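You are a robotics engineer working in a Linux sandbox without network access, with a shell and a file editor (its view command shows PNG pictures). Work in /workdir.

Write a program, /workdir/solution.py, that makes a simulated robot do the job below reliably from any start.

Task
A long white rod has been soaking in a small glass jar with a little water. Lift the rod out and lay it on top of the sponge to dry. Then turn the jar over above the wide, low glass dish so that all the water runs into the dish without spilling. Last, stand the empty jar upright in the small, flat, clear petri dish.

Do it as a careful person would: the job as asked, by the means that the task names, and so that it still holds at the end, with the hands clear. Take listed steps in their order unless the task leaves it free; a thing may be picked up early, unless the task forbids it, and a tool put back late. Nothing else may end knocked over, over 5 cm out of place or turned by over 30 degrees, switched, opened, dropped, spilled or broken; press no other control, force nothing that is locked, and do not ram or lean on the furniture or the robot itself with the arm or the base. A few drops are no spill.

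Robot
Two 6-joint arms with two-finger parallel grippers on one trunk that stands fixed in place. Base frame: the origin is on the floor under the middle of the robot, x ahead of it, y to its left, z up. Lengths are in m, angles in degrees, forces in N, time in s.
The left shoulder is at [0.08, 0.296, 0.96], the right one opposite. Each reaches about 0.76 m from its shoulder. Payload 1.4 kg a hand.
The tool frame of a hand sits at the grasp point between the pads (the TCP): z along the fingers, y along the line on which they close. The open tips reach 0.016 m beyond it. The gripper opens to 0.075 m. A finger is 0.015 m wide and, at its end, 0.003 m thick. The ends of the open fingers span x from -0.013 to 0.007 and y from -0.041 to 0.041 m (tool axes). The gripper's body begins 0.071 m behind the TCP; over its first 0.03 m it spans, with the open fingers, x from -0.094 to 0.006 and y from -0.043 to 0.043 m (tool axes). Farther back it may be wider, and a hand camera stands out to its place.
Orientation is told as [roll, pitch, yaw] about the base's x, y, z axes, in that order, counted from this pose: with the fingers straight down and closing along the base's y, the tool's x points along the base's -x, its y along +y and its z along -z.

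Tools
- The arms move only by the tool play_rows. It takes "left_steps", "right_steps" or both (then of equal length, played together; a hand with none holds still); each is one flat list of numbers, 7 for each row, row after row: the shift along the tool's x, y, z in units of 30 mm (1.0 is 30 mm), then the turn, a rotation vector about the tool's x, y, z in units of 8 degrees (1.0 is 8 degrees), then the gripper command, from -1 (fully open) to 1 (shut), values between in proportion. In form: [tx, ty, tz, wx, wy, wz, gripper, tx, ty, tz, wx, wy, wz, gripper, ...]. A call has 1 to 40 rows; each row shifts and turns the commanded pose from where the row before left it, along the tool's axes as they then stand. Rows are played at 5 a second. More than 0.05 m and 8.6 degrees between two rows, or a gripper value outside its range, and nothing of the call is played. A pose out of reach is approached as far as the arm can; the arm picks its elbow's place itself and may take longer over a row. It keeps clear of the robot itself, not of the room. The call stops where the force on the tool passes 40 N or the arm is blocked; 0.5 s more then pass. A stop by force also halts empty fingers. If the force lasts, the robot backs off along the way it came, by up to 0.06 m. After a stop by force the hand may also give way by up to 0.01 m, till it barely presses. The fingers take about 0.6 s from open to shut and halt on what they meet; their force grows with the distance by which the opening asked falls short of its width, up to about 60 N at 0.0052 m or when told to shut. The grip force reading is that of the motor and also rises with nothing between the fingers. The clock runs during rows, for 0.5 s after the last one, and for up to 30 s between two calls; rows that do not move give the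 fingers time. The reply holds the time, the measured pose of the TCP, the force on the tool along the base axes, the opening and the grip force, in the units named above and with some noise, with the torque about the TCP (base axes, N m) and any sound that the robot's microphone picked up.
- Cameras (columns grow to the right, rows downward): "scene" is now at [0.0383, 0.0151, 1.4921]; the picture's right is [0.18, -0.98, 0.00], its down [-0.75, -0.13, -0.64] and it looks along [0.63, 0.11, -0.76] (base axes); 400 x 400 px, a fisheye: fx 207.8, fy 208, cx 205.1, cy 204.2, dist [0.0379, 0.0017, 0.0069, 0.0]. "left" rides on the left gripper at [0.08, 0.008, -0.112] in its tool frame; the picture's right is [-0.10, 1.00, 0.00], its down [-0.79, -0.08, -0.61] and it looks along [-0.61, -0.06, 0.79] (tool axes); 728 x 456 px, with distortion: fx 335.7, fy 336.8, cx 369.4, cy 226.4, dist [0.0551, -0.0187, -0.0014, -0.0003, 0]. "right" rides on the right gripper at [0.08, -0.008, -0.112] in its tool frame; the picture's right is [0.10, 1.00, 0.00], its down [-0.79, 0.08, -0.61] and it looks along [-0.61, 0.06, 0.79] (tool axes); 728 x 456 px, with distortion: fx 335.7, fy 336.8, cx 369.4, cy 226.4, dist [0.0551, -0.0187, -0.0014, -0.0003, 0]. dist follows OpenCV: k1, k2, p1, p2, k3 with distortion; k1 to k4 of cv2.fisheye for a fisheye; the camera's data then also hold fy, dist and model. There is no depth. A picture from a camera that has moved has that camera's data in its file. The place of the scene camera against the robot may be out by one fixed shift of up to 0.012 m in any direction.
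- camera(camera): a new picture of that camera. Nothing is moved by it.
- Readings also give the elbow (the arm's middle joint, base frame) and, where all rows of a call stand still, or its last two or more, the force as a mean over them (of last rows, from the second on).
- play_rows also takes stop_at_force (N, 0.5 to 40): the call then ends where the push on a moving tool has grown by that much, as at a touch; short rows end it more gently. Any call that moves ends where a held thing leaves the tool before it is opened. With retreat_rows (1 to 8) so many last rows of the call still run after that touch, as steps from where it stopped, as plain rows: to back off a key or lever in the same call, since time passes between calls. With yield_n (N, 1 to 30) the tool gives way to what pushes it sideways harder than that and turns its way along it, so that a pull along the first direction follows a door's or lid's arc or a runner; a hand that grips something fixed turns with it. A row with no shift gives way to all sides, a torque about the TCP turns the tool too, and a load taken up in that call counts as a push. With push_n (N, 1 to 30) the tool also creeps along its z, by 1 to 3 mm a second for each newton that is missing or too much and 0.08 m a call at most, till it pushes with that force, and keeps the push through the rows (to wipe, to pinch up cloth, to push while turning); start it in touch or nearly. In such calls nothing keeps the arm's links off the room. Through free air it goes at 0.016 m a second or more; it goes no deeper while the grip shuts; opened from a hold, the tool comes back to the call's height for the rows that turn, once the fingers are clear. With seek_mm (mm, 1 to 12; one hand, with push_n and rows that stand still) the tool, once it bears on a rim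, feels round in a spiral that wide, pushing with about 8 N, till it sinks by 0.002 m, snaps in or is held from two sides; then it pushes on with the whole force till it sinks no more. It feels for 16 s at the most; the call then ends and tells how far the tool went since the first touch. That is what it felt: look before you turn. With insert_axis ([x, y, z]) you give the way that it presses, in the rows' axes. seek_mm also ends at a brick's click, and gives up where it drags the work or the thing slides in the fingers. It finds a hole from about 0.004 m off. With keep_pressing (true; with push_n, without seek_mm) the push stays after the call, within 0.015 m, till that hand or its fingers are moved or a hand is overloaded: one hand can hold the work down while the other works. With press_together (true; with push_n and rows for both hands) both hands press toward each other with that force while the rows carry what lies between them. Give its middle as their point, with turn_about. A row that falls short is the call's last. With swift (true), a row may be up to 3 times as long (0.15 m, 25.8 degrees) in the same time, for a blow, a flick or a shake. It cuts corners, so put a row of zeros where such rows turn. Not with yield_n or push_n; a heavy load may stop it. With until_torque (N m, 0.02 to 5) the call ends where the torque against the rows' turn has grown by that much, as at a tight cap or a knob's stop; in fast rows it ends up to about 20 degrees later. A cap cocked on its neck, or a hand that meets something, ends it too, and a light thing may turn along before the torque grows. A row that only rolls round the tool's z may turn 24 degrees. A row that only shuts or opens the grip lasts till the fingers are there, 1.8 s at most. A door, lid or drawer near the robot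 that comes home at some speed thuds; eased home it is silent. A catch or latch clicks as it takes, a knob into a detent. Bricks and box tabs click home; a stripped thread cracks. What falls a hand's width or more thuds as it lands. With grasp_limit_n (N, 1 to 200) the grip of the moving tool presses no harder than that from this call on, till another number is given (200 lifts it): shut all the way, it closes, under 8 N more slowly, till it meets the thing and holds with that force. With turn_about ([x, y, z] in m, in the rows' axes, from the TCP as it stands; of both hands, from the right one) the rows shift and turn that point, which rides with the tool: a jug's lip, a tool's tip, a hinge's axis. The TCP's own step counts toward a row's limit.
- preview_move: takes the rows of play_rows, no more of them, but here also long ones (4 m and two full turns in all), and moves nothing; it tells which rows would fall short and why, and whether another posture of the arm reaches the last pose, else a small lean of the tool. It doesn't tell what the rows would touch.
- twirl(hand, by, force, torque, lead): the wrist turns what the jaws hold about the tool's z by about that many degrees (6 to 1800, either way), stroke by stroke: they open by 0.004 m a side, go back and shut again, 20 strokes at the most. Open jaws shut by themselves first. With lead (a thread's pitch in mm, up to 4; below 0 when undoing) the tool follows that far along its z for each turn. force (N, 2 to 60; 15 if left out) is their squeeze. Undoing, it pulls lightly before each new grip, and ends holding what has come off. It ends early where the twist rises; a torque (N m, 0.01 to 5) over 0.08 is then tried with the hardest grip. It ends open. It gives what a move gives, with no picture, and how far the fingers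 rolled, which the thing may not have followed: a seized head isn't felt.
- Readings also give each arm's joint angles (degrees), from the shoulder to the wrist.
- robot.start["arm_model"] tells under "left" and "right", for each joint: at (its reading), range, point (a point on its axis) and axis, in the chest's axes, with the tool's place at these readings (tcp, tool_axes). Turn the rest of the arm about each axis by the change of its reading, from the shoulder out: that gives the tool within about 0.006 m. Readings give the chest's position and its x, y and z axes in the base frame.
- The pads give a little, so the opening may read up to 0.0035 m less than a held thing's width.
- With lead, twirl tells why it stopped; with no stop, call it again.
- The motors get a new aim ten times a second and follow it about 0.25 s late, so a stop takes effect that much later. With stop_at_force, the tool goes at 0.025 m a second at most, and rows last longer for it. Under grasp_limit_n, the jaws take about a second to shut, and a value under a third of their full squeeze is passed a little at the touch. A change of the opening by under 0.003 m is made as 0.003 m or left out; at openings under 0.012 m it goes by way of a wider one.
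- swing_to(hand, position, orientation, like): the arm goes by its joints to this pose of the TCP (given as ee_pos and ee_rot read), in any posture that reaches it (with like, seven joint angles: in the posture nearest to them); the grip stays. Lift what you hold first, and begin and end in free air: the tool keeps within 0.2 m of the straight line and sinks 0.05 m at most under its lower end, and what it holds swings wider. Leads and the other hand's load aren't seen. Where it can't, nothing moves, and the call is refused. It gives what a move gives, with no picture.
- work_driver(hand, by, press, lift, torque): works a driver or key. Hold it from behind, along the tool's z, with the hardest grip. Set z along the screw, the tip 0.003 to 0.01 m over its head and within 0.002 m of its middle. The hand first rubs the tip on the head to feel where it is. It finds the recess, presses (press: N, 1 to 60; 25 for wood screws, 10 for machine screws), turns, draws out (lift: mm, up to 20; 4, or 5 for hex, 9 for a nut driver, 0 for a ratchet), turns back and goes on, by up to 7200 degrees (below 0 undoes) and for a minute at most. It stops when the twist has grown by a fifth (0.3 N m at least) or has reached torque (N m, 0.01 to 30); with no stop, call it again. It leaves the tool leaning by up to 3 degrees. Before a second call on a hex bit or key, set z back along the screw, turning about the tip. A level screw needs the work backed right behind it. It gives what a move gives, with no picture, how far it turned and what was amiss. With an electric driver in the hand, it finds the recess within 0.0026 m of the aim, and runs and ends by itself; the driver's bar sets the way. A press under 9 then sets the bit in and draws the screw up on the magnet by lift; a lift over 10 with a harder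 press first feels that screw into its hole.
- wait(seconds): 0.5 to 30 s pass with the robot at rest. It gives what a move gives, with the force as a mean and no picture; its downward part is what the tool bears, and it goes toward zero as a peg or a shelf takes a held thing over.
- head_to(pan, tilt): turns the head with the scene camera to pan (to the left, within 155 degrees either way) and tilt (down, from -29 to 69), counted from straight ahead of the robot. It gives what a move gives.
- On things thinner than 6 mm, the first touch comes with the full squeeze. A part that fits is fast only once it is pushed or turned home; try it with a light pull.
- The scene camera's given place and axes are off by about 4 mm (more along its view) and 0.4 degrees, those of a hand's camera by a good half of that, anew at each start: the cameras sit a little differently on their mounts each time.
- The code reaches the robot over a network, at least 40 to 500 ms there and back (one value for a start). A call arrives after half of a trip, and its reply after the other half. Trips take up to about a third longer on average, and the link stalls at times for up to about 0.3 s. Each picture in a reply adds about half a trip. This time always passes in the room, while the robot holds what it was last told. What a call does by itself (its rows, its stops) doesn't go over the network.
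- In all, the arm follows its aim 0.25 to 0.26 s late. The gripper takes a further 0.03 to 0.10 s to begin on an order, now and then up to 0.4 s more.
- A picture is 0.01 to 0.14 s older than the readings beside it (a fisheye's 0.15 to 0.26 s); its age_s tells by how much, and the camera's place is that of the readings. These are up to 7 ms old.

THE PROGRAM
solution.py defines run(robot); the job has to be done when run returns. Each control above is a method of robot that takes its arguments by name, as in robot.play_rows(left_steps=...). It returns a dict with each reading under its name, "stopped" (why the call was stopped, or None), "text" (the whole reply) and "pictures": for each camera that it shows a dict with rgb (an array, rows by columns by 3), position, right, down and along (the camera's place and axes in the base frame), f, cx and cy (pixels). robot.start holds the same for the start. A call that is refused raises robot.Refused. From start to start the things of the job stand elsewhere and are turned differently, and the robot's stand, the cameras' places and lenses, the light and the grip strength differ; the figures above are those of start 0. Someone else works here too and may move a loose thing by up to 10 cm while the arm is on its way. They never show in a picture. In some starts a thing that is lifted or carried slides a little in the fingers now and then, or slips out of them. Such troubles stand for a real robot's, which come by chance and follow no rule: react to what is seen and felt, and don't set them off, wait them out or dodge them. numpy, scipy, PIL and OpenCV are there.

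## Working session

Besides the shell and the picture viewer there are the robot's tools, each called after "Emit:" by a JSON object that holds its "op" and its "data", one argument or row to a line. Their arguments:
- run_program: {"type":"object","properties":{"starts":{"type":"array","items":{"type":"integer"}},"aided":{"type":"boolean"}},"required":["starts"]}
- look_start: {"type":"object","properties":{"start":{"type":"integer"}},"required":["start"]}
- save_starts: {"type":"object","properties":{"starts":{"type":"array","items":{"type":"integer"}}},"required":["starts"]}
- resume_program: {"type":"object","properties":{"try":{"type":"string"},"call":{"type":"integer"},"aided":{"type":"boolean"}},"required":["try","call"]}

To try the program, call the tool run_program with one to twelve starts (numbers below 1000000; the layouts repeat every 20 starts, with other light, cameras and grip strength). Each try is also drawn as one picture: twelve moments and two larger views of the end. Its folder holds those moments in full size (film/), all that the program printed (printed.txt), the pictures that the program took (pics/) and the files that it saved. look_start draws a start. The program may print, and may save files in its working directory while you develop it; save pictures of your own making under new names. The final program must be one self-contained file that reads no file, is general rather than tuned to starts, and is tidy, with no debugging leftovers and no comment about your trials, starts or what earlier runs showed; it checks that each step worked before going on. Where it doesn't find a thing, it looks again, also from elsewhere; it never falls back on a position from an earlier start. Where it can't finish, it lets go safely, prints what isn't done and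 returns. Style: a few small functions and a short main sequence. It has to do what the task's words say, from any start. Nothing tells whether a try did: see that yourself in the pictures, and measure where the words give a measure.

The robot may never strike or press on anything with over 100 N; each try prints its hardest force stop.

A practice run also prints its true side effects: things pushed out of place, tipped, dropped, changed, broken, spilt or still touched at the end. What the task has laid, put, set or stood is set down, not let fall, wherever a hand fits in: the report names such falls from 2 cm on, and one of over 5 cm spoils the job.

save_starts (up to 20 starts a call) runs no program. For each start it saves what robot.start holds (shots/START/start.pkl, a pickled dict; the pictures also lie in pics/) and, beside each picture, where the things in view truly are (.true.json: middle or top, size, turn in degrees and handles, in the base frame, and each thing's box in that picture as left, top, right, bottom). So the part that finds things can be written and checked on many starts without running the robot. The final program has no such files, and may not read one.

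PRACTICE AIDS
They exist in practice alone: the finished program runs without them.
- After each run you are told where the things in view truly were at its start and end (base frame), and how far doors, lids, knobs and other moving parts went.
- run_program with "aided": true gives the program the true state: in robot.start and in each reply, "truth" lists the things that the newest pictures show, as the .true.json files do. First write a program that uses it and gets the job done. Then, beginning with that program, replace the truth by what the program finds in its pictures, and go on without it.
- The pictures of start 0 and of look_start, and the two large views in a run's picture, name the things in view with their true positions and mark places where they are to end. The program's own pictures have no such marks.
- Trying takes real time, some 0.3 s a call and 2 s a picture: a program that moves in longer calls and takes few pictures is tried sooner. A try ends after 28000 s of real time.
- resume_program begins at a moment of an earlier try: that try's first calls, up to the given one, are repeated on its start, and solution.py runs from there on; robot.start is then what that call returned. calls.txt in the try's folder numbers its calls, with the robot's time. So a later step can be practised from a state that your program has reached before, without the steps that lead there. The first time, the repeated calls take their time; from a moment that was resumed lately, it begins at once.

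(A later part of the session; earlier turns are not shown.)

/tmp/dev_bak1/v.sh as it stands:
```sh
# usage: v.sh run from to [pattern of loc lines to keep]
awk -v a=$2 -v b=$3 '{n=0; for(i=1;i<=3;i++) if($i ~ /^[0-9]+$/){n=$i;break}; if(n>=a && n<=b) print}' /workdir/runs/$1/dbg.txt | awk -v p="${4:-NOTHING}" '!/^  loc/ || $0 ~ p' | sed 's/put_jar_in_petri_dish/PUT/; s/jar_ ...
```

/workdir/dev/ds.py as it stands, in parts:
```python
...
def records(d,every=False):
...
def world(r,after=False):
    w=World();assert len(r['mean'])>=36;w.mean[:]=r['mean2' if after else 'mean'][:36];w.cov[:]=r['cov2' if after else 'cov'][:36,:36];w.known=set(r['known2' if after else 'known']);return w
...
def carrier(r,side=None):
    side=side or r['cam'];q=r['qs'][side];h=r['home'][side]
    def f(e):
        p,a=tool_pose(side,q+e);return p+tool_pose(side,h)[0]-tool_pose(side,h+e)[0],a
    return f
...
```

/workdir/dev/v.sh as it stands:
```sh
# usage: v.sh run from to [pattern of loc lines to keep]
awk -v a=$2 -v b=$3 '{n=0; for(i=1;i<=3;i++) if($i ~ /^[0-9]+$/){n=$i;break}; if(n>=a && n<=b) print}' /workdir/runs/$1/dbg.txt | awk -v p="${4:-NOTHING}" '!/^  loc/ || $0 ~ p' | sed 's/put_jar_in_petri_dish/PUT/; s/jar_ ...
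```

```bash
cd /workdir/dev; sh v.sh 037_start2 124 175 "right petri" | sed 's/rod jar/J/; s/>lower>lower>m//' | head -80; echo; sh v.sh 037_start26 60 72 | head -30
```

```text
 settle 124 1 left [-0.1 0.5 2.3] q [24. 46. 65. -4. -0. -1.]
 settle 126 0 left [-0.2 0.6 1.1] q [24. 61. 42. 5. -0. -1.]
 ~ 127 J [0.711, -0.017, 0.935] tilt 0
 ~ 128 J [0.713, -0.016, 0.935] tilt 0
 ~ 129 J [0.705, -0.02, 0.983] tilt 1
== 130 362.0 PUT>stand_jar>find>spot><genexpr>
 ~ 130 J [0.492, -0.172, 1.077] tilt 31
 loc 132 right petri dish OK [0.71, 0.71] [ 0.735 -0.108] [7. 0.]
== 133 366.2 PUT>stand_jar>hover
 ~ 133 J [0.727, -0.119, 0.968] tilt 3
 settle 133 0 left [ 1.1 -0.5 0.9] q [ 21. 63. 27. 22. -29. 9.]
== 134 374.8 PUT>stand_jar>hover
 ~ 134 J [0.729, -0.118, 0.961] tilt 3
 ~ 135 J [0.73, -0.117, 0.959] tilt 3
 ~ 136 J [0.731, -0.116, 0.951] tilt 3
 lower 133 True [[0.6, -1.6], [-0.5, 1.4], [-2.2, -2.2]] hold z 94.7
== 137 382.4 PUT>stand_jar
 ~ 137 J [0.688, -0.106, 0.961] tilt 2
 ~ 137 tri dish [0.725, -0.11, 0.887] tilt 0
 ~ 138 J [0.689, -0.105, 0.965] tilt 2
 ~ 139 J [0.688, -0.105, 0.968] tilt 2
 settle 137 2 left [ 0.5 0.5 -1.9] q [ 24. 49. 53. 11. -32. 11.]
 ~ 141 J [0.729, -0.112, 0.949] tilt 3
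 settle 141 0 left [-1.1 1.1 4.9] q [ 22. 64. 28. 20. -30. 10.]
== 143 393.3 PUT>stand_jar>land
 gauge 143 [0.59] None hold [ 3. 1.1 94.7] pitch 23.2 roll 0.1 jar at [ 0.734 -0.109 0.968] tilt 4.4
 ~ 144 J [0.714, -0.114, 0.948] tilt 0
 ~ 144 tri dish [0.719, -0.111, 0.887] tilt 0
 ~ 145 J [0.716, -0.114, 0.942] tilt 0
 ~ 145 tri dish [0.721, -0.111, 0.887] tilt 0
 ~ 146 J [0.716, -0.115, 0.939] tilt 1
 ~ 147 J [0.718, -0.115, 0.939] tilt 0
 ~ 147 tri dish [0.723, -0.111, 0.887] tilt 0
 ~ 148 J [0.714, -0.116, 0.941] tilt 1
 ~ 148 tri dish [0.719, -0.112, 0.887] tilt 0
 settle 144 4 left [-1.2 -0.5 3.6] q [ 21. 63. 27. 26. -29. 12.]
== 149 405.1 PUT>stand_jar>land
 ~ 149 J [0.72, -0.115, 0.941] tilt 0
 ~ 149 tri dish [0.726, -0.111, 0.887] tilt 0
 lower 148 False [[-1.0, 8.9]] hold z 115.2
== 150 407.5 PUT>stand_jar
 ~ 150 J [0.682, -0.107, 0.974] tilt 3
 ~ 150 tri dish [0.706, -0.115, 0.887] tilt 0
 ~ 151 J [0.684, -0.106, 0.987] tilt 1
 settle 150 1 left [-0.1 -1.6 0.8] q [ 24. 56. 31. 30. -31. 13.]
 ~ 153 J [0.707, -0.117, 0.958] tilt 1
 settle 153 0 left [-0.4 1.1 -0.3] q [ 22. 62. 26. 29. -29. 12.]
== 155 416.9 PUT>stand_jar>land
 gauge 155 [0.56] None hold [ 2.9 1.2 115.2] pitch 23.2 roll 0.1 jar at [ 0.713 -0.115 0.956] tilt 0.2
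 ~ 156 J [0.71, -0.117, 0.957] tilt 1
 ~ 157 J [0.708, -0.118, 0.959] tilt 1
 ~ 158 J [0.709, -0.118, 0.946] tilt 2
 ~ 159 J [0.707, -0.119, 0.953] tilt 2
 settle 156 3 left [-1.1 -0.6 -0.6] q [ 21. 62. 27. 28. -29. 12.]
== 160 426.8 PUT>stand_jar>land
 ~ 160 J [0.711, -0.118, 0.949] tilt 1
 ~ 161 J [0.713, -0.117, 0.947] tilt 1
 ~ 162 J [0.718, -0.115, 0.941] tilt 0
 ~ 162 tri dish [0.711, -0.115, 0.887] tilt 0
 lower 159 True [[-4.0, -1.0], [-8.6, 0.5], [-10.6, -1.4]] hold z 115.2
== 163 434.2 PUT>stand_jar>set_down
 ~ 163 J [0.715, -0.116, 0.944] tilt 1
 ~ 164 J [0.715, -0.116, 0.939] tilt 1
 ~ 165 J [0.713, -0.117, 0.939] tilt 0
== 167 444.9 IS_IN>find>spot><genexpr>
 loc 169 right petri dish JUMP [-0.31, 0.51] [ 0.719 -0.113] [8. 2.]
 loc 172 right petri dish OK [0.52, 0.49] [ 0.717 -0.113] [6. 2.]
 loc 175 right petri dish OK [0.53] [ 0.718 -0.113] [7. 2.]

 settle 60 2 left [-0.8 -0.1 -1.8] q [20. 41. 69. 15. 2. 2.]
 ~ 63 rod jar [0.637, -0.088, 0.935] tilt 0
 ~ 65 rod jar [0.637, -0.083, 0.935] tilt 0
 ! 65 stopped in row 10 (right hand): the held thing left the tool; the commanded pose is now the measured one
TROUBLE 66 the right arm stopped: the jar slipped out
== 67 158.1 empty_jar>take_jar>find>spot
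== 71 164.6 empty_jar>take_jar>find>spot><genexpr>
```

```bash
cd /workdir/dev; cat > zz.py <<'EOF'
"""true minus believed jar centre while held (mm), with gap and joints"""
import sys
from ds import *
np.set_printoptions(precision=0,suppress=True,linewidth=170)
for d in sys.argv[1:]:
    last=None;print(d[8:])
    for r in records(d,True):
        for side in ('left','right'):
            h=r['holds'][side]
            if h[0]!='jar' or r['name']!='play_rows' or not any(t['name']=='rod jar' for t in r['reply'].get('truth',[])): continue
            st=[s for s in r['stack'] if s in('take_jar','pour','let_go','stand_jar','hover','land','set_down','find')][::-1]
            w=world(r);pos,axes=carrier(r,side)(w[side]);fr=axes@h[1][1].T;c=pos-fr@h[1][0]+.055*fr[:,2]
            if st==last and 'pour' not in st: continue
            last=st
            print('  ',r['n'],side[0],'>'.join(st),(np.array(r['T']['jar']['centre'])-c)*1000,'tilt %s/%.0f'%(r['T']['jar'].get('tilt'),np.degrees(np.arccos(fr[2,2]))),'gap %.1f'%(r['gap'][side]*1000),'q',np.degrees(r['qs'][side][1:]),'e',np.degrees(w[side][1:4].sum()).round(1))
EOF
python3 zz.py ../runs/037_start{2,22,3,26} | sed 's/  */ /g'
```

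```text
037_start2
 67 r take_jar [-8. -4. -4.] tilt 0/1 gap 62.4 q [52. 53. 19. 0. -2.] e 1.0
 69 r pour [-7. -4. -4.] tilt 5/5 gap 62.4 q [38. 39. 42. 1. -2.] e 1.0
 71 r pour [-4. -5. -5.] tilt 46/46 gap 62.4 q [ 51. 39. 19. 3. -52.] e 1.0
 73 r pour [ 0. -7. -3.] tilt 98/98 gap 62.3 q [ 56. 50. -3. 1. -112.] e 1.0
 74 r pour [-2. -5. -4.] tilt 136/136 gap 62.3 q [ 72. 42. -58. 34. -111.] e 1.0
 76 r pour [-6. -5. -5.] tilt 5/5 gap 62.3 q [47. 37. 36. 1. -3.] e 1.0
 77 r let_go>hover [-9. -3. -4.] tilt 1/0 gap 62.3 q [56. 29. 40. 0. -2.] e 1.0
 85 r let_go>land [-8. -3. -3.] tilt 1/1 gap 62.3 q [52. 49. 23. 0. -2.] e 1.0
 91 r let_go>set_down [-8. -4. -2.] tilt 0/0 gap 62.3 q [52. 53. 20. 0. -1.] e 1.0
 128 r take_jar [-8. -5. -3.] tilt 0/1 gap 62.4 q [61. 42. 4. -0. -2.] e 1.6
 130 r stand_jar>find [-8. 1. 1.] tilt 31/33 gap 62.4 q [29. 43. 69. 0. -1.] e 1.6
 133 r stand_jar>hover [ -1. -8. -11.] tilt 3/0 gap 62.4 q [ 63. 27. 22. -29. 9.] e 0.5
 137 r stand_jar [ -1. -6. -11.] tilt 2/1 gap 62.4 q [ 49. 53. 10. -32. 10.] e 0.5
 144 r stand_jar>land [ -7. -2. -18.] tilt 0/1 gap 62.3 q [ 64. 26. 27. -29. 12.] e 0.5
 150 r stand_jar [-4. -4. 3.] tilt 3/2 gap 62.3 q [ 55. 34. 30. -30. 13.] e 0.5
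 156 r stand_jar>land [-6. -2. 2.] tilt 1/0 gap 62.3 q [ 62. 27. 28. -29. 12.] e 0.5
 163 r stand_jar>set_down [-7. -3. 2.] tilt 1/0 gap 62.3 q [ 63. 27. 26. -29. 12.] e 0.5
037_start22
 67 r take_jar [-2. -0. -4.] tilt 0/0 gap 62.4 q [50. 55. 19. -0. -1.] e 1.2
 69 r pour [-1. 1. -7.] tilt 6/5 gap 62.4 q [37. 40. 42. 1. -2.] e 1.2
 71 r pour [ 5. -2. -11.] tilt 46/45 gap 62.4 q [ 55. 31. 23. 2. -51.] e 1.2
 73 r pour [10. -4. -1.] tilt 97/97 gap 62.4 q [ 55. 52. -4. 0. -112.] e 1.2
 74 r pour [1. 0. 3.] tilt 136/135 gap 62.4 q [ 70. 46. -59. 33. -111.] e 1.2
 76 r pour [ 1. 1. -15.] tilt 12/5 gap 62.2 q [46. 39. 35. 1. -2.] e 1.2
 77 r let_go>hover [ -1. 0. -20.] tilt 7/0 gap 62.2 q [54. 32. 38. -1. -1.] e 1.2
 85 r let_go>land [ -3. -2. -11.] tilt 1/0 gap 62.2 q [59. 29. 42. -0. -1.] e 1.2
 89 r let_go>set_down [-3. -1. 0.] tilt 1/0 gap 62.2 q [60. 28. 42. -0. -1.] e 1.2
 110 r take_jar [-3. -1. -3.] tilt 0/0 gap 62.4 q [41. 73. -1. -1. -0.] e 1.3
 112 r stand_jar>find [-4. 3. -1.] tilt 27/27 gap 62.4 q [29. 42. 69. -1. -0.] e 1.3
 115 r stand_jar>hover [ -2. -0. -11.] tilt 2/0 gap 62.4 q [60. 27. 27. -1. -1.] e 0.8
 119 r stand_jar [ -1. 0. -15.] tilt 2/1 gap 62.4 q [44. 58. 12. -1. -1.] e 0.8
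 128 r stand_jar>land [ -3. -1. -15.] tilt 1/0 gap 62.4 q [62. 28. 27. -1. -1.] e 0.8
 132 r stand_jar [-2. -1. -0.] tilt 1/1 gap 62.4 q [49. 43. 25. -1. -1.] e 0.8
 140 r stand_jar>land [-3. -2. -0.] tilt 1/0 gap 62.4 q [61. 28. 29. -1. -1.] e 0.8
 144 r stand_jar>set_down [-3. -3. -0.] tilt 1/0 gap 62.4 q [62. 29. 26. -1. -1.] e 0.8
037_start3
 67 l take_jar [-4. -3. -4.] tilt 0/0 gap 65.1 q [54. 48. 17. 1. -1.] e 4.2
 69 l pour [ 0. -2. -1.] tilt 3/3 gap 65.1 q [25. 59. 32. 2. -2.] e 4.2
 71 l pour [-1. 0. -2.] tilt 46/45 gap 65.1 q [ 30. 76. 2. 3. -51.] e 4.2
 72 l pour [-0. 0. -2.] tilt 46/45 gap 65.1 q [ 30. 75. 2. 3. -52.] e 4.2
 74 l pour [-1. -1. -1.] tilt 100/99 gap 65.1 q [ 28. 97. -25. 1. -112.] e 4.2
 75 l pour [-2. 2. 1.] tilt 122/121 gap 65.1 q [ 36. 103. -69. 25. -112.] e 4.2
 77 l pour [-1. -3. -2.] tilt 4/4 gap 65.1 q [33. 59. 24. 2. -2.] e 4.2
 78 l let_go>hover [-8. 1. -7.] tilt 1/1 gap 65.1 q [58. 26. 36. 1. -2.] e 4.2
 90 l let_go>land [-5. 1. -2.] tilt 1/1 gap 65.1 q [55. 40. 24. 1. -1.] e 4.2
 97 l let_go>set_down [-4. 0. -2.] tilt 0/0 gap 65.1 q [55. 47. 18. 1. -1.] e 4.2
 130 r take_jar [-2. -2. -3.] tilt 0/1 gap 62.6 q [58. 41. 15. 1. 1.] e -0.1
 132 r stand_jar>find [-6. 0. -1.] tilt 29/29 gap 62.6 q [ 5. 74. 65. 1. 1.] e -0.1
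 135 r stand_jar>hover [-3. -1. -2.] tilt 1/0 gap 62.6 q [26. 86. 3. 1. 1.] e -0.3
 139 r stand_jar [-3. -1. -3.] tilt 0/0 gap 62.6 q [16. 99. 0. 1. 1.] e -0.3
 144 r stand_jar>land [-4. -1. -2.] tilt 0/0 gap 62.6 q [27. 90. -1. 1. 1.] e -0.3
 148 r stand_jar>set_down [-4. -1. -2.] tilt 0/1 gap 62.6 q [28. 93. -6. 1. 1.] e -0.3
037_start26
 64 r take_jar [-2. 1. 0.] tilt 0/0 gap 63.5 q [41. 69. 15. 2. 2.] e 3.4
 85 r pour [-3. 1. -3.] tilt 7/8 gap 65.0 q [41. 33. 44. 1. 2.] e 3.5
 87 r pour [-8. 7. -5.] tilt 44/45 gap 65.0 q [ 44. 52. 12. 2. -47.] e 3.5
 88 r pour [-7. 6. -5.] tilt 45/46 gap 65.0 q [ 44. 52. 11. 2. -47.] e 3.5
 90 r pour [-6. 2. -8.] tilt 96/97 gap 65.0 q [ 38. 80. -18. 1. -108.] e 3.5
 91 r pour [-5. 8. -5.] tilt 134/136 gap 65.0 q [ 53. 78. -77. 34. -105.] e 3.5
 93 r pour [-5. 0. -4.] tilt 8/8 gap 64.6 q [49. 31. 37. 1. 2.] e 3.5
 94 r stand_jar>find [ 1. -2. -4.] tilt 15/15 gap 64.6 q [-16. 92. 65. 1. 1.] e 3.5
 97 r stand_jar>hover [-3. 3. -1.] tilt 1/0 gap 63.8 q [ 9. 98. 18. 1. 2.] e 3.9
 105 r stand_jar [-4. 2. -2.] tilt 2/0 gap 62.3 q [ 1. 110. 13. 2. 2.] e 3.9
 110 r stand_jar>land [-3. 2. 3.] tilt 1/0 gap 62.3 q [ 12. 106. 8. 1. 2.] e 4.2
 115 r stand_jar>set_down [-4. 2. 2.] tilt 1/1 gap 62.3 q [ 13. 109. 3. 1. 2.] e 4.2
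```

```bash
cd /workdir/dev; ls -la; wc -l p*.py dbg.py sol.py; cat build.sh
```

```text
total 114584
drwxr-xr-x 3 agent agent      4096 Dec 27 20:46 .
drwxr-xr-x 7 agent agent      4096 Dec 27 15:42 ..
-rw-r--r-- 1 agent agent       631 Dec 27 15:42 base_exp.py
-rw-r--r-- 1 agent agent       143 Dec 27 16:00 build.sh
-rw-r--r-- 1 agent agent       836 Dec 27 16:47 d1.py
-rw-r--r-- 1 agent agent       417 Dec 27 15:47 data.py
-rw-r--r-- 1 agent agent      4413 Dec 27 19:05 dbg.py
-rw-r--r-- 1 agent agent      2378 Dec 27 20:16 ds.py
-rw-r--r-- 1 agent agent      1330 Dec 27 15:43 e1.py
-rw-r--r-- 1 agent agent      2338 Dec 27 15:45 e2.py
-rw-r--r-- 1 agent agent      1243 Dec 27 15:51 e3.py
-rw-r--r-- 1 agent agent       315 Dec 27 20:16 ed.py
-rw-r--r-- 1 agent agent      2035 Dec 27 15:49 em.py
-rw-r--r-- 1 agent agent       920 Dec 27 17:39 ev1.py
-rw-r--r-- 1 agent agent      2827 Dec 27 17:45 ev2.py
-rw-r--r-- 1 agent agent      1313 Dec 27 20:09 ev3.py
-rw-r--r-- 1 agent agent      1247 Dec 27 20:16 ev4.py
-rw-r--r-- 1 agent agent       827 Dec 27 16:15 ex.py
-rw-r--r-- 1 agent agent    181492 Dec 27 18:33 fe.pkl
-rw-r--r-- 1 agent agent      1153 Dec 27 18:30 fe.py
-rw-r--r-- 1 agent agent      2547 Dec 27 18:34 fm.py
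-rw-r--r-- 1 agent agent       770 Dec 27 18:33 fm2.py
-rw-r--r-- 1 agent agent      2401 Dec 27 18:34 fm3.py
-rw-r--r-- 1 agent agent      2695 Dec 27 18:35 fm4.py
-rw-r--r-- 1 agent agent       966 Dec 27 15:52 g3.py
-rw-r--r-- 1 agent agent       726 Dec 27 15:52 g4.py
-rw-r--r-- 1 agent agent 116612437 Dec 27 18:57 gd.pkl
-rw-r--r-- 1 agent agent       934 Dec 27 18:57 gd.py
-rw-r--r-- 1 agent agent       354 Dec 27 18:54 gl.py
-rw-r--r-- 1 agent agent       318 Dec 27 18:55 gm.py
-rw-r--r-- 1 agent agent    120259 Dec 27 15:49 gt.pkl
-rw-r--r-- 1 agent agent      6221 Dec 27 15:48 gt.py
-rw-r--r-- 1 agent agent      1469 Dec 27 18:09 gt2.py
-rw-r--r-- 1 agent agent      2085 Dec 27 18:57 gt3.py
-rw-r--r-- 1 agent agent      1634 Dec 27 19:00 gt4.py
-rw-r--r-- 1 agent agent       978 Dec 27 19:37 gt5.py
-rw-r--r-- 1 agent agent       978 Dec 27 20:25 gt6.py
-rw-r--r-- 1 agent agent      1264 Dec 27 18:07 gv.py
-rw-r--r-- 1 agent agent      1067 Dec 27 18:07 hs.py
-rw-r--r-- 1 agent agent      1023 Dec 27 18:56 hs2.py
-rw-r--r-- 1 agent agent      1828 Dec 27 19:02 jt.py
-rw-r--r-- 1 agent agent     20662 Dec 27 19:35 jt2.pkl
-rw-r--r-- 1 agent agent      1823 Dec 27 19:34 jt2.py
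-rw-r--r-- 1 agent agent      1029 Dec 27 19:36 jt3.py
-rw-r--r-- 1 agent agent      1449 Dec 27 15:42 k.py
-rw-r--r-- 1 agent agent      2351 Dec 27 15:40 kin.py
-rw-r--r-- 1 agent agent       824 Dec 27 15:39 kin0.py
-rw-r--r-- 1 agent agent       805 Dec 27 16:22 lay.py
-rw-r--r-- 1 agent agent      1194 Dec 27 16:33 lg.py
-rw-r--r-- 1 agent agent       789 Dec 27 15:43 mont.py
drwxr-xr-x 2 agent agent      4096 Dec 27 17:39 old
-rw-r--r-- 1 agent agent      5640 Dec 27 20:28 p1_geo.py
-rw-r--r-- 1 agent agent     11639 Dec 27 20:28 p2_vis.py
-rw-r--r-- 1 agent agent      5733 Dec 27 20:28 p3_world.py
-rw-r--r-- 1 agent agent     10584 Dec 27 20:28 p4_arm.py
-rw-r--r-- 1 agent agent     20671 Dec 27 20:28 p5_job.py
-rw-r--r-- 1 agent agent       528 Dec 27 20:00 pf.py
-rw-r--r-- 1 agent agent      1218 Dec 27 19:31 pin.py
-rw-r--r-- 1 agent agent       692 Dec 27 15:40 pour0.py
-rw-r--r-- 1 agent agent       731 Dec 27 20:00 pp.py
-rw-r--r-- 1 agent agent      1908 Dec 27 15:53 prof.py
-rw-r--r-- 1 agent agent       612 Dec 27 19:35 pv.py
-rw-r--r-- 1 agent agent       700 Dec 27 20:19 sc.py
-rw-r--r-- 1 agent agent       694 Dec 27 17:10 sl.py
-rw-r--r-- 1 agent agent     54267 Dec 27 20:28 sol.py
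-rw-r--r-- 1 agent agent       939 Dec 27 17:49 st.py
-rw-r--r-- 1 agent agent      1142 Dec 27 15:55 t1.py
-rw-r--r-- 1 agent agent      1702 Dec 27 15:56 t2.py
-rw-r--r-- 1 agent agent       582 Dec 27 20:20 tl.py
-rw-r--r-- 1 agent agent      1894 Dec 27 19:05 tp.py
-rw-r--r-- 1 agent agent       327 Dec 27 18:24 v.sh
-rw-r--r-- 1 agent agent      2064 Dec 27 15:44 vis.py
-rw-r--r-- 1 agent agent      1030 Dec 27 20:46 zz.py
   151 p1_geo.py
   219 p2_vis.py
   111 p3_world.py
   201 p4_arm.py
   501 p5_job.py
    12 pf.py
    20 pin.py
    17 pour0.py
    12 pp.py
    36 prof.py
    11 pv.py
    86 dbg.py
  1183 sol.py
  2560 total
cd /workdir/dev; cat p1_geo.py p2_vis.py p3_world.py p4_arm.py p5_job.py > sol.py; cat sol.py dbg.py > ../solution.py; python3 -c "import sol"
```

```bash
cd /workdir/dev; cat p5_job.py
```

```text
# ---------------------------------------------------------------- looking

# to the left of the place looked at, back from it and above it
VIEWPOINTS = [(0, 0.2, 0.23), (-0.12, 0.27, 0.25), (0.14, 0.27, 0.25), (0, 0.32, 0.28)]
# the places to look at for a thing whose own place isn't known
TOUR = [(0.55, -0.17), (0.55, 0.12), (0.7, -0.1), (0.43, -0.2), (0.43, 0.1), (0.65, -0.32)]


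def scan(arm):
    """Follow the larger things with the head's camera; those that it shows in their places."""
    picture = arm.robot.camera(camera="scene")["pictures"]["scene"]
    view = View("scene", picture, partial(nudged, (np.array(picture["position"]), np.eye(3))))
    centres, radii = arm.balls(arm.q[None], arm.gap, NOTHING)
    view.hide(centres[0], radii)
    names = [name for name in ("sponge", "dish", "jar") if name != arm.holding]
    return [name for name in names if arm.world.locate(view, name, roam=True, shown=0.5)]


def survey(arm, name):
    """A picture of the hand's camera for a look at one thing; the others in it show the arm's error."""
    view = arm.view()
    for other in ("sponge", "dish", "petri dish", "jar"):
        if other != name and other in arm.world.known and arm.world.is_in_view(view, other):
            arm.world.locate(view, other)
    return view


def lookout(arm, xy, aside, back, height):
    """A pose from which the hand's camera sees a place below the fingers."""
    xy = xy + aside * level(arm.toward(xy) + np.pi / 2)[:2]
    azimuth = arm.toward(xy)
    poses = [(at(xy, height) - (back + more) * level(azimuth), facing(azimuth, (54 - 90 * more) * DEG))
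             for more in sorted(np.arange(-0.1, 0.3, 0.02), key=abs)]
    return next((pose for pose in poses if arm.reaches(pose)), None)


def look(arm, name, viewpoint):
    """Whether a picture from that viewpoint bears out a thing's believed place; if not, it may give a new one."""
    pose = lookout(arm, arm.world[name][:2], *viewpoint)
    if not pose:
        return False
    if not arm.holding:
        arm.open()
    arm.travel(pose)
    scan(arm)
    return arm.world.locate(survey(arm, name), name, roam=True)


def tour(world, name):
    """Where else a thing may be."""
    if name == "rod on table":
        return [world["sponge"][:2], world["jar"][:2]]
    return [] if name in ROD_PLACES else TOUR


def spot(arm, name):
    """Look for a thing until two pictures agree on its place: from all viewpoints, then along its tour."""
    world, places = arm.world, tour(arm.world, name)
    if (name in world.known or not places) and any(look(arm, name, viewpoint) for viewpoint in VIEWPOINTS):
        return True
    for place in places:
        world.known.discard(name)
        world[name] = *place, *world[name][2:]
        look(arm, name, VIEWPOINTS[0])
        if name in world.known and any(look(arm, name, viewpoint) for viewpoint in VIEWPOINTS[1:]):
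            return True
    world.known.discard(name)
    return False


def find(arm, *names):
    for name in names:
        need(spot(arm, name), "the %s wasn't found" % name)


def look_again(arm, name):
    """Look for a thing from elsewhere and come back, unless it has moved."""
    before, here = arm.world[name], arm.pose(arm.goal)
    find(arm, name)
    need(arm.world.is_near(name, before), "the %s has moved" % name)
    arm.travel(here, speed=0.1)


def confirm(arm, name, shown=0.7):
    """Make sure that a thing is where it was believed to be, if that place is in view."""
    view = survey(arm, name)
    if arm.world.is_in_view(view, name) and not arm.world.locate(view, name, shown=shown):
        look_again(arm, name)


def find_rod(arm):
    """Which of its three places the rod is in; where it was last known to be is tried first."""
    for name in sorted(ROD_PLACES, key=lambda name: name not in arm.world.known):
        if spot(arm, name):
            return name
    raise Trouble("the rod wasn't found")


def gauge_jar(arm):
    """See how the jar now sits in the fingers, with the jar's own frame standing in for the room."""
    view, outline = arm.view(), partial(held_jar_outline, arm.hold[0][2])
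    view.carrier = partial(nudged, placed(at(np.zeros(2)), np.eye(3), arm.hold))
    mean, cov = np.zeros(8), np.diag([0.002, 0.002, 0.003, 0.7 * DEG, 3 * DEG, 0.1 * DEG, 1e-5, 1e-5]) ** 2
    guess, score = search(view, outline, mean, cov, shown=1.0)
    trust = np.interp(score, [0.35, 0.6], [0, 1])
    arm.hold = nudged(arm.hold, trust * refine(view, outline, guess, mean, cov)[0][:6])


# ---------------------------------------------------------------- the rod

def best(options):
    """Of tuples that begin with a merit, the one with the highest, or None."""
    return max(options, key=lambda option: option[0], default=None)


def rod_frame(along, spin):
    """Axes with x along the rod and, if there is no spin about it, z on its upper side."""
    return Rotation.from_euler("ZYX", [bearing(along), -np.arcsin(along[2]), spin]).as_matrix()


def rod_grasps(arm, name):
    """Merit, pose and hold of the ways to pinch the rod near one end."""
    middle, along = rod_axis(name, arm.world[name])
    ends, depth = ([-1], 0.0) if name == "rod in jar" else ([-1, 1], 0.011)
    for end, slant, spin in itertools.product(ends, range(-45, 46, 15), range(-180, 180, 6)):
        axes = turn([0, slant * DEG, 0]) @ np.diag([1.0, -1.0, -1.0])
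        hold = np.array([0.028 - ROD_HALF, 0, 0]) - depth * axes[:, 2], axes
        pose = placed(middle, rod_frame(end * along, spin * DEG), hold)
        if arm.reaches(pose, backed(pose, 0.06)):
            room = arm.room([pose, backed(pose, 0.03)], arm.world.posts(name), 0.026)
            if room > -0.006:
                yield 100 * min(room, 0.01) - abs(arm.readings([pose])[0, 4]) - abs(slant) * DEG, pose, hold


def take_rod(arm):
    name = next(name for name in ROD_PLACES if name in arm.world.known)
    for approach in (arm.travel, arm.reach):
        plan = best(rod_grasps(arm, name))
        need(plan, "the rod can't be reached", Impasse)
        approach(backed(plan[1], 0.06))
        arm.settle(0.003)
        confirm(arm, name)
    _, pose, hold = best(rod_grasps(arm, name)) or plan
    arm.open(0.026)
    arm.reach(pose)
    arm.grasp("rod", hold, 2 * ROD_R)
    if name == "rod in jar":
        draw_out(arm)
    else:
        arm.move(raised(pose, 0.05), speed=0.06)


def draw_out(arm):
    """Lead the rod's lower end straight to the middle of the jar's mouth and above it."""
    (pos, axes), goal = arm.pose(arm.q), at(arm.world["jar"], JAR_H + 0.04)
    tip = ([ROD_HALF, 0, 0] - arm.hold[0]) @ arm.hold[1]
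    ends = [facing(bearing(axes[:, 2]), pitch * DEG) for pitch in range(-45, 46, 5)]
    end = min((end for end in ends if arm.reaches((goal - end @ tip, end))), key=lambda end: end[2] @ tip, default=axes)
    arm.move(*[(p - a @ tip, a) for p, a in line((pos + axes @ tip, axes), (goal, end))], speed=0.08)


def over(pose, point):
    """The pose turned alike whose fingers point at a point from above the jar's height."""
    return point + 0.01 * pose[1][:, 0] + 0.11 * pose[1][:, 2] / pose[1][2, 2], pose[1]


def rod_layings(arm, point, *bed):
    """Merit and axes of the ways to lay the rod there; it should leave the hand room at the jar later."""
    world = arm.world
    later = [placed(at(world[name]), turn(arm.toward(world[name]) * UP), jar_hold(32 * DEG, 0.065))
             for name in ("jar", "petri dish")]
    later += [backed(pose, 0.04) for pose in later]
    posts = world.posts(*bed) + [(*world["petri dish"], PETRI_R, JAR_H)]
    for azimuth in np.arange(0, 360, 10) * DEG:
        merit = 60 * min(arm.room(later, rod_posts(point, level(azimuth)), OPEN), 0.025)
        merit += 0.3 * abs(np.cos(azimuth - world["sponge"][2]))
        for spin in np.arange(-45, 46, 5) * DEG:
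            frame = rod_frame(level(azimuth), spin)
            pose = placed(point, frame, arm.hold)
            if pose[1][2, 2] < -0.55 and arm.reaches(pose, over(pose, point)):
                room = min(arm.room([pose], posts[1:], 0.03, arm.cargo()), arm.room([pose], posts, 0.03) + 0.02)
                if room > 0.005:
                    yield merit + 100 * min(room, 0.025) - abs(spin) - 0.5 * abs(arm.readings([pose])[0, 4]), frame


def lay_rod(arm):
    world = arm.world
    scan(arm)

    def top():
        return at(world["sponge"], SPONGE_H + ROD_R)
    plan = best(rod_layings(arm, top(), "sponge"))
    need(plan, "the sponge can't be reached", Impasse)
    frame = plan[1]
    arm.travel(over(placed(top(), frame, arm.hold), top()))
    confirm(arm, "sponge", shown=0.5)
    arm.move(raised(placed(top(), frame, arm.hold), 0.1), speed=0.08)
    arm.reach(raised(placed(top(), frame, arm.hold), 0.025), speed=0.08)
    confirm(arm, "sponge", shown=0.3)
    release_rod(arm, raised(placed(top(), frame, arm.hold), 0.005))
    world.put("rod on sponge", [0, 0, 0, 0, bearing(frame[:, 0])], doubt=0.6)


def release_rod(arm, pose):
    """Let go just above the rod's bed: a rod that is pressed down shoves the sponge aside."""
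    arm.reach(pose, speed=0.03)
    arm.open(0.014)
    arm.open(0.03)
    arm.move(backed(pose, 0.04), raised(backed(pose, 0.04), 0.05), speed=0.08)


# ---------------------------------------------------------------- the jar

# the hand's roll, pitch and swing in degrees, and its room over the dish in mm
POUR = np.array([(0, 30, 0, 40), (25, 25, 0, 40), (50, 20, 0, 45), (72, 15, 0, 30), (87, 15, 0, 30), (101, 15, 0, 33),
                 (111, 13, 0, 45), (111, -2, 0, 45), (118, -15, 20, 40), (129, -27, 32, 40)]) * [DEG, DEG, DEG, 0.001]


def jar_hold(pitch, height):
    axes = facing(0, pitch)
    return height * UP + 0.004 * axes[:, 2], axes


def jar_stance(arm, point, hold, slack=0.0):
    """Merit (nearly the room) and axes of the best way in and out for a hand on a jar that stands there.
    The arm may fall short of it by slack."""
    options, point = [(-1.0, None)], point - slack * level(arm.toward(point))
    for swing in np.arange(-30, 31, 5) * DEG:
        frame = turn((arm.toward(point) + swing) * UP)
        way = [backed(placed(point, frame, hold), back) for back in (0, 0.03, 0.06)]
        if arm.reaches(*way, raised(way[0], 0.02), margin=DEG):
            options.append((min(arm.room(way, arm.world.posts("jar"), OPEN), 0.016) - 0.008 * abs(swing), frame))
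    return best(options)


def jar_foot(world):
    return at(world["jar"], world["jar"][2])


def petri_floor(world):
    return at(world["petri dish"], PETRI_FLOOR)


def jar_grasps(arm):
    """Merit, hold and axes of the ways to take the jar. A low hold leaves it way to slide and the fingers dry."""
    world = arm.world
    heights = (0.065, 0.07, 0.075) if world.jar_is_full else (0.065, 0.075, 0.085, 0.09, 0.096)
    for pitch, height in itertools.product(np.arange(19, 41, 1.5) * DEG, heights):
        hold = jar_hold(pitch, height)
        here, frame = jar_stance(arm, jar_foot(world), hold)
        there = jar_stance(arm, petri_floor(world), hold, slack=-0.002)[0]
        if (here > 0.002 and pour_path(arm, hold)) if world.jar_is_full else min(here, there) > -0.002:
            yield here + 0.6 * max(there, 0) - 0.4 * height - 0.01 * abs(pitch - 34 * DEG), hold, frame


def take_jar(arm):
    world = arm.world
    find(arm, "jar")
    plan = best(jar_grasps(arm))
    need(plan, "the jar can't be taken to its next place", Impasse)
    _, hold, frame = plan
    for approach, back in ((arm.travel, 0.09), (arm.reach, 0.05)):
        approach(backed(placed(jar_foot(world), frame, hold), back))
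        arm.settle(0.003)
        confirm(arm, "jar")
    pose = placed(jar_foot(world), frame, hold)
    arm.reach(backed(pose, 0.045))
    arm.reach(pose, speed=0.04)
    arm.grasp("jar", hold, 2 * JAR_R)
    arm.bear(FULL_JAR if world.jar_is_full else EMPTY_JAR)
    arm.move(*line(pose, raised(pose, SPONGE_H + 0.025)), speed=0.05)


def check_grip(arm):
    """The fingers close further as the jar's rim slides between their pads."""
    need(arm.gap > arm.first_gap - 0.0006, "the jar is sliding out of the fingers", Impasse)


def pour_pose(arm, hold, roll, pitch, swing, room, short):
    """The pose for a stage of the pour with the jar's lip that far short of the dish's middle."""
    azimuth = arm.toward(arm.world["dish"])
    lip = at(arm.world["dish"], 0.2) - short * level(azimuth) - 0.015 * level(azimuth + np.pi / 2)
    axes = facing(azimuth + swing, pitch, -roll)
    frame = axes @ hold[1].T
    downhill = unit(frame[:, 2] * frame[2, 2] - UP)
    pose = placed(lip - JAR_H * frame[:, 2] - JAR_R * np.sin(roll) * downhill, frame, hold)
    for _ in range(4):
        pose = raised(pose, room - arm.room([pose], arm.world.posts("jar"), 2 * JAR_R, cargo_balls("jar", hold)))
    return pose


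def pour_path(arm, hold):
    """The poses of the pour, as near the dish's middle as the arm gets; none if that isn't near enough."""
    def nearest(stage, least, most):
        poses = (pour_pose(arm, hold, *stage, short) for short in np.arange(least, most + 0.001, 0.01))
        return next((pose for pose in poses if arm.reaches(pose, margin=DEG)), None)
    for short in np.arange(0, 0.061, 0.01):
        path = [nearest(stage, short, short) for stage in POUR[3:8]]
        if all(path):
            path = [nearest(stage, short, 0.2) for stage in POUR[:3]] + path
            return all(path) and path + [pose for pose in (nearest(stage, short, 0.06) for stage in POUR[8:]) if pose]
    return None


def pour(arm):
    world, dish, path = arm.world, arm.world["dish"], pour_path(arm, arm.hold)

    def check():
        check_grip(arm)
        need(world.is_near("dish", dish), "the dish has moved")
    need(path, "the dish can't be reached", Impasse)
    check()
    arm.travel(backed(raised(path[0], 0.03), 0.05), speed=0.1)
    if "dish" not in scan(arm) and world.is_near("dish", dish):
        look_again(arm, "dish")
    check()
    try:
        arm.move(*path[:3], spin=20 * DEG)
        arm.settle(0.006)
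        scan(arm)
        check()
        arm.move(*path[3:7], spin=10.5 * DEG, load=EMPTY_JAR)
        arm.move(*path[7:], spin=20 * DEG)
        arm.robot.wait(seconds=2)
        world.jar_is_full = (arm.pose(arm.q)[1] @ arm.hold[1].T)[2, 2] > np.cos(100 * DEG)
    finally:
        stage = np.argmin([np.linalg.norm(q - arm.goal) for q in arm.readings(path)])
        arm.move(*path[stage::-1])


def lower(arm, point, frame, height):
    """Lower the jar in steps to that height above a point; whether it got there. If the soft arm
    stays behind, the jar has landed, so it hangs lower than was thought."""
    start, end = arm.pose(arm.goal), raised(placed(point, frame, arm.hold), height)
    for pose in line(start, end, int(np.linalg.norm(end[0] - start[0]) / 0.008) + 1):
        arm.move(pose, speed=0.03)
        above = arm.pose(arm.q)[0][2] - end[0][2]
        if above - (pose[0][2] - end[0][2]) > 0.008:
            arm.hold = raised(arm.hold, above + height)
            return False
    return True


def hover(arm, point, frame):
    """Bring the jar to just above a point, from high enough for one that has slid."""
    arm.travel(raised(placed(point, frame, arm.hold), JAR_H - arm.hold[0][2] + 0.025), speed=0.1)
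    arm.settle(0.002)
    lower(arm, point, frame, 0.025)


def land(arm, point, frame):
    """Take the hovering jar down to a point; whether it met nothing on the way."""
    gauge_jar(arm)
    arm.reach(raised(placed(point, frame, arm.hold), 0.02))
    return lower(arm, point, frame, 0.002)


def set_down(arm, point, frame):
    """Give off the jar's weight: the soft arm then sinks, unless the jar stands. Then let go and back off."""
    pose, weight = placed(point, frame, arm.hold), arm.load
    for _ in range(4):
        arm.bear(weight)
        arm.move(pose, speed=0.015)
        height = arm.pose(arm.q)[0][2]
        arm.bear(0.0)
        sunk = height - arm.pose(arm.q)[0][2]
        if sunk < 0.009:
            break
        pose = raised(pose, -sunk)
    need(sunk < 0.009, "the jar didn't come to stand")
    pos, axes = arm.pose(arm.q)
    arm.open()
    arm.world["jar"] = *(pos - axes @ arm.hold[1].T @ arm.hold[0])[:2], point[2] - TABLE
    arm.world.put("jar", arm.world["jar"], doubt=0.2)
    arm.move(*line((pos, axes), backed((pos, axes), 0.08)), speed=0.06)


def stand_jar(arm):
    world = arm.world
    find(arm, "petri dish")
    room, frame = jar_stance(arm, petri_floor(world), arm.hold, slack=0.006)
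    need(room > -0.006, "the petri dish can't be reached", Impasse)
    hover(arm, petri_floor(world), frame)
    for _ in range(2):
        for back in (0.05, 0.0):
            arm.reach(backed(raised(placed(petri_floor(world), frame, arm.hold), 0.025), back), within=0.003)
            confirm(arm, "petri dish", shown=0.4)
        if land(arm, petri_floor(world), frame):
            break
    set_down(arm, petri_floor(world), frame)


# ---------------------------------------------------------------- the job

def let_go(arm):
    """Put whatever is held on a free spot of the table, near the jar's last place."""
    world = arm.world
    others = [world[name][:2] for name in ("sponge", "dish", "petri dish") if name in world.known]
    home = world["jar"][:2]
    spots = [home + share * (other - home) for share in (0, 0.25, 0.5, 0.75) for other in others]
    if arm.holding == "rod":
        points = [at(xy, 0.02) for xy in spots]
        plan = best((merit, frame, point) for point in points for merit, frame in rod_layings(arm, point))
        need(plan, "no free spot for the rod")
        arm.travel(raised(placed(plan[2], plan[1], arm.hold), 0.1))
        release_rod(arm, placed(plan[2], plan[1], arm.hold))
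        world.put("rod on table", [*plan[2][:2], bearing(plan[1][:, 0])])
    elif arm.holding == "jar":
        points = [at(xy) for xy in spots if clearance(at(xy, 0.005)[None], JAR_R, world.posts()[1:]) > 0.01]
        _, frame, point = best((*jar_stance(arm, point, arm.hold, slack=0.01), point) for point in points[:3] or [at(home)])
        need(frame is not None, "no free spot for the jar")
        hover(arm, point, frame)
        land(arm, point, frame)
        set_down(arm, point, frame)


def park(arm):
    arm.open()
    arm.travel((ARM_BASE[arm.side] + [0.22, 0, 0.14], facing(0, 55 * DEG)))


def rod_is_drying(arm):
    return not arm.holding and find_rod(arm) == "rod on sponge"


def dry_rod(arm):
    if not arm.holding:
        take_rod(arm)
    lay_rod(arm)


def jar_is_empty(arm):
    return not arm.world.jar_is_full


def empty_jar(arm):
    if not arm.holding:
        take_jar(arm)
    pour(arm)
    if jar_stance(arm, petri_floor(arm.world), arm.hold, slack=0.002)[0] < 0.002:
        let_go(arm)  # the petri dish takes another hold


def jar_is_in_petri_dish(arm):
    if arm.holding:
        return False
    find(arm, "petri dish", "jar")
    return np.linalg.norm(arm.world["jar"][:2] - arm.world["petri dish"]) < PETRI_R - JAR_R + 0.003


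def put_jar_in_petri_dish(arm):
    if not arm.holding:
        take_jar(arm)
    stand_jar(arm)


def achieve(arms, is_done, act):
    """Act until the check passes. What is out of reach calls for a new hold, or for the other arm."""
    complaint = "it didn't hold"
    for attempt in range(8, -1, -1):
        try:
            if is_done(arms[0]):
                return
            if attempt:
                act(arms[0])
        except Impasse as trouble:
            complaint = trouble
            if arms[0].holding:
                let_go(arms[0])
            else:
                park(arms[0])
                arms.reverse()
        except Trouble as trouble:
            complaint = trouble
    raise Trouble(complaint)


STEPS = [("lay the rod on the sponge", rod_is_drying, dry_rod),
         ("empty the jar into the wide dish", jar_is_empty, empty_jar),
         ("stand the jar in the petri dish", jar_is_in_petri_dish, put_jar_in_petri_dish),
         ("see that the rod still lies on the sponge", rod_is_drying, dry_rod)]


def run(robot):
    world = World()
    arms = [Arm(robot, world, side) for side in ("right", "left")]
    left_to_do = list(STEPS)
    try:
        robot.head_to(pan=0, tilt=45)
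        scan(arms[0])
        find(arms[0], "sponge", "petri dish", "dish", "jar")
        while left_to_do:
            achieve(arms, *left_to_do[0][1:])
            left_to_do.pop(0)
    except (Trouble, robot.Refused) as trouble:
        print("Not done: %s (%s)." % ("; ".join(step[0] for step in left_to_do), trouble))
    try:
        let_go(arms[0])
        park(arms[0])
    except (Trouble, robot.Refused) as trouble:
        print("The hand isn't clear: %s." % trouble)
```

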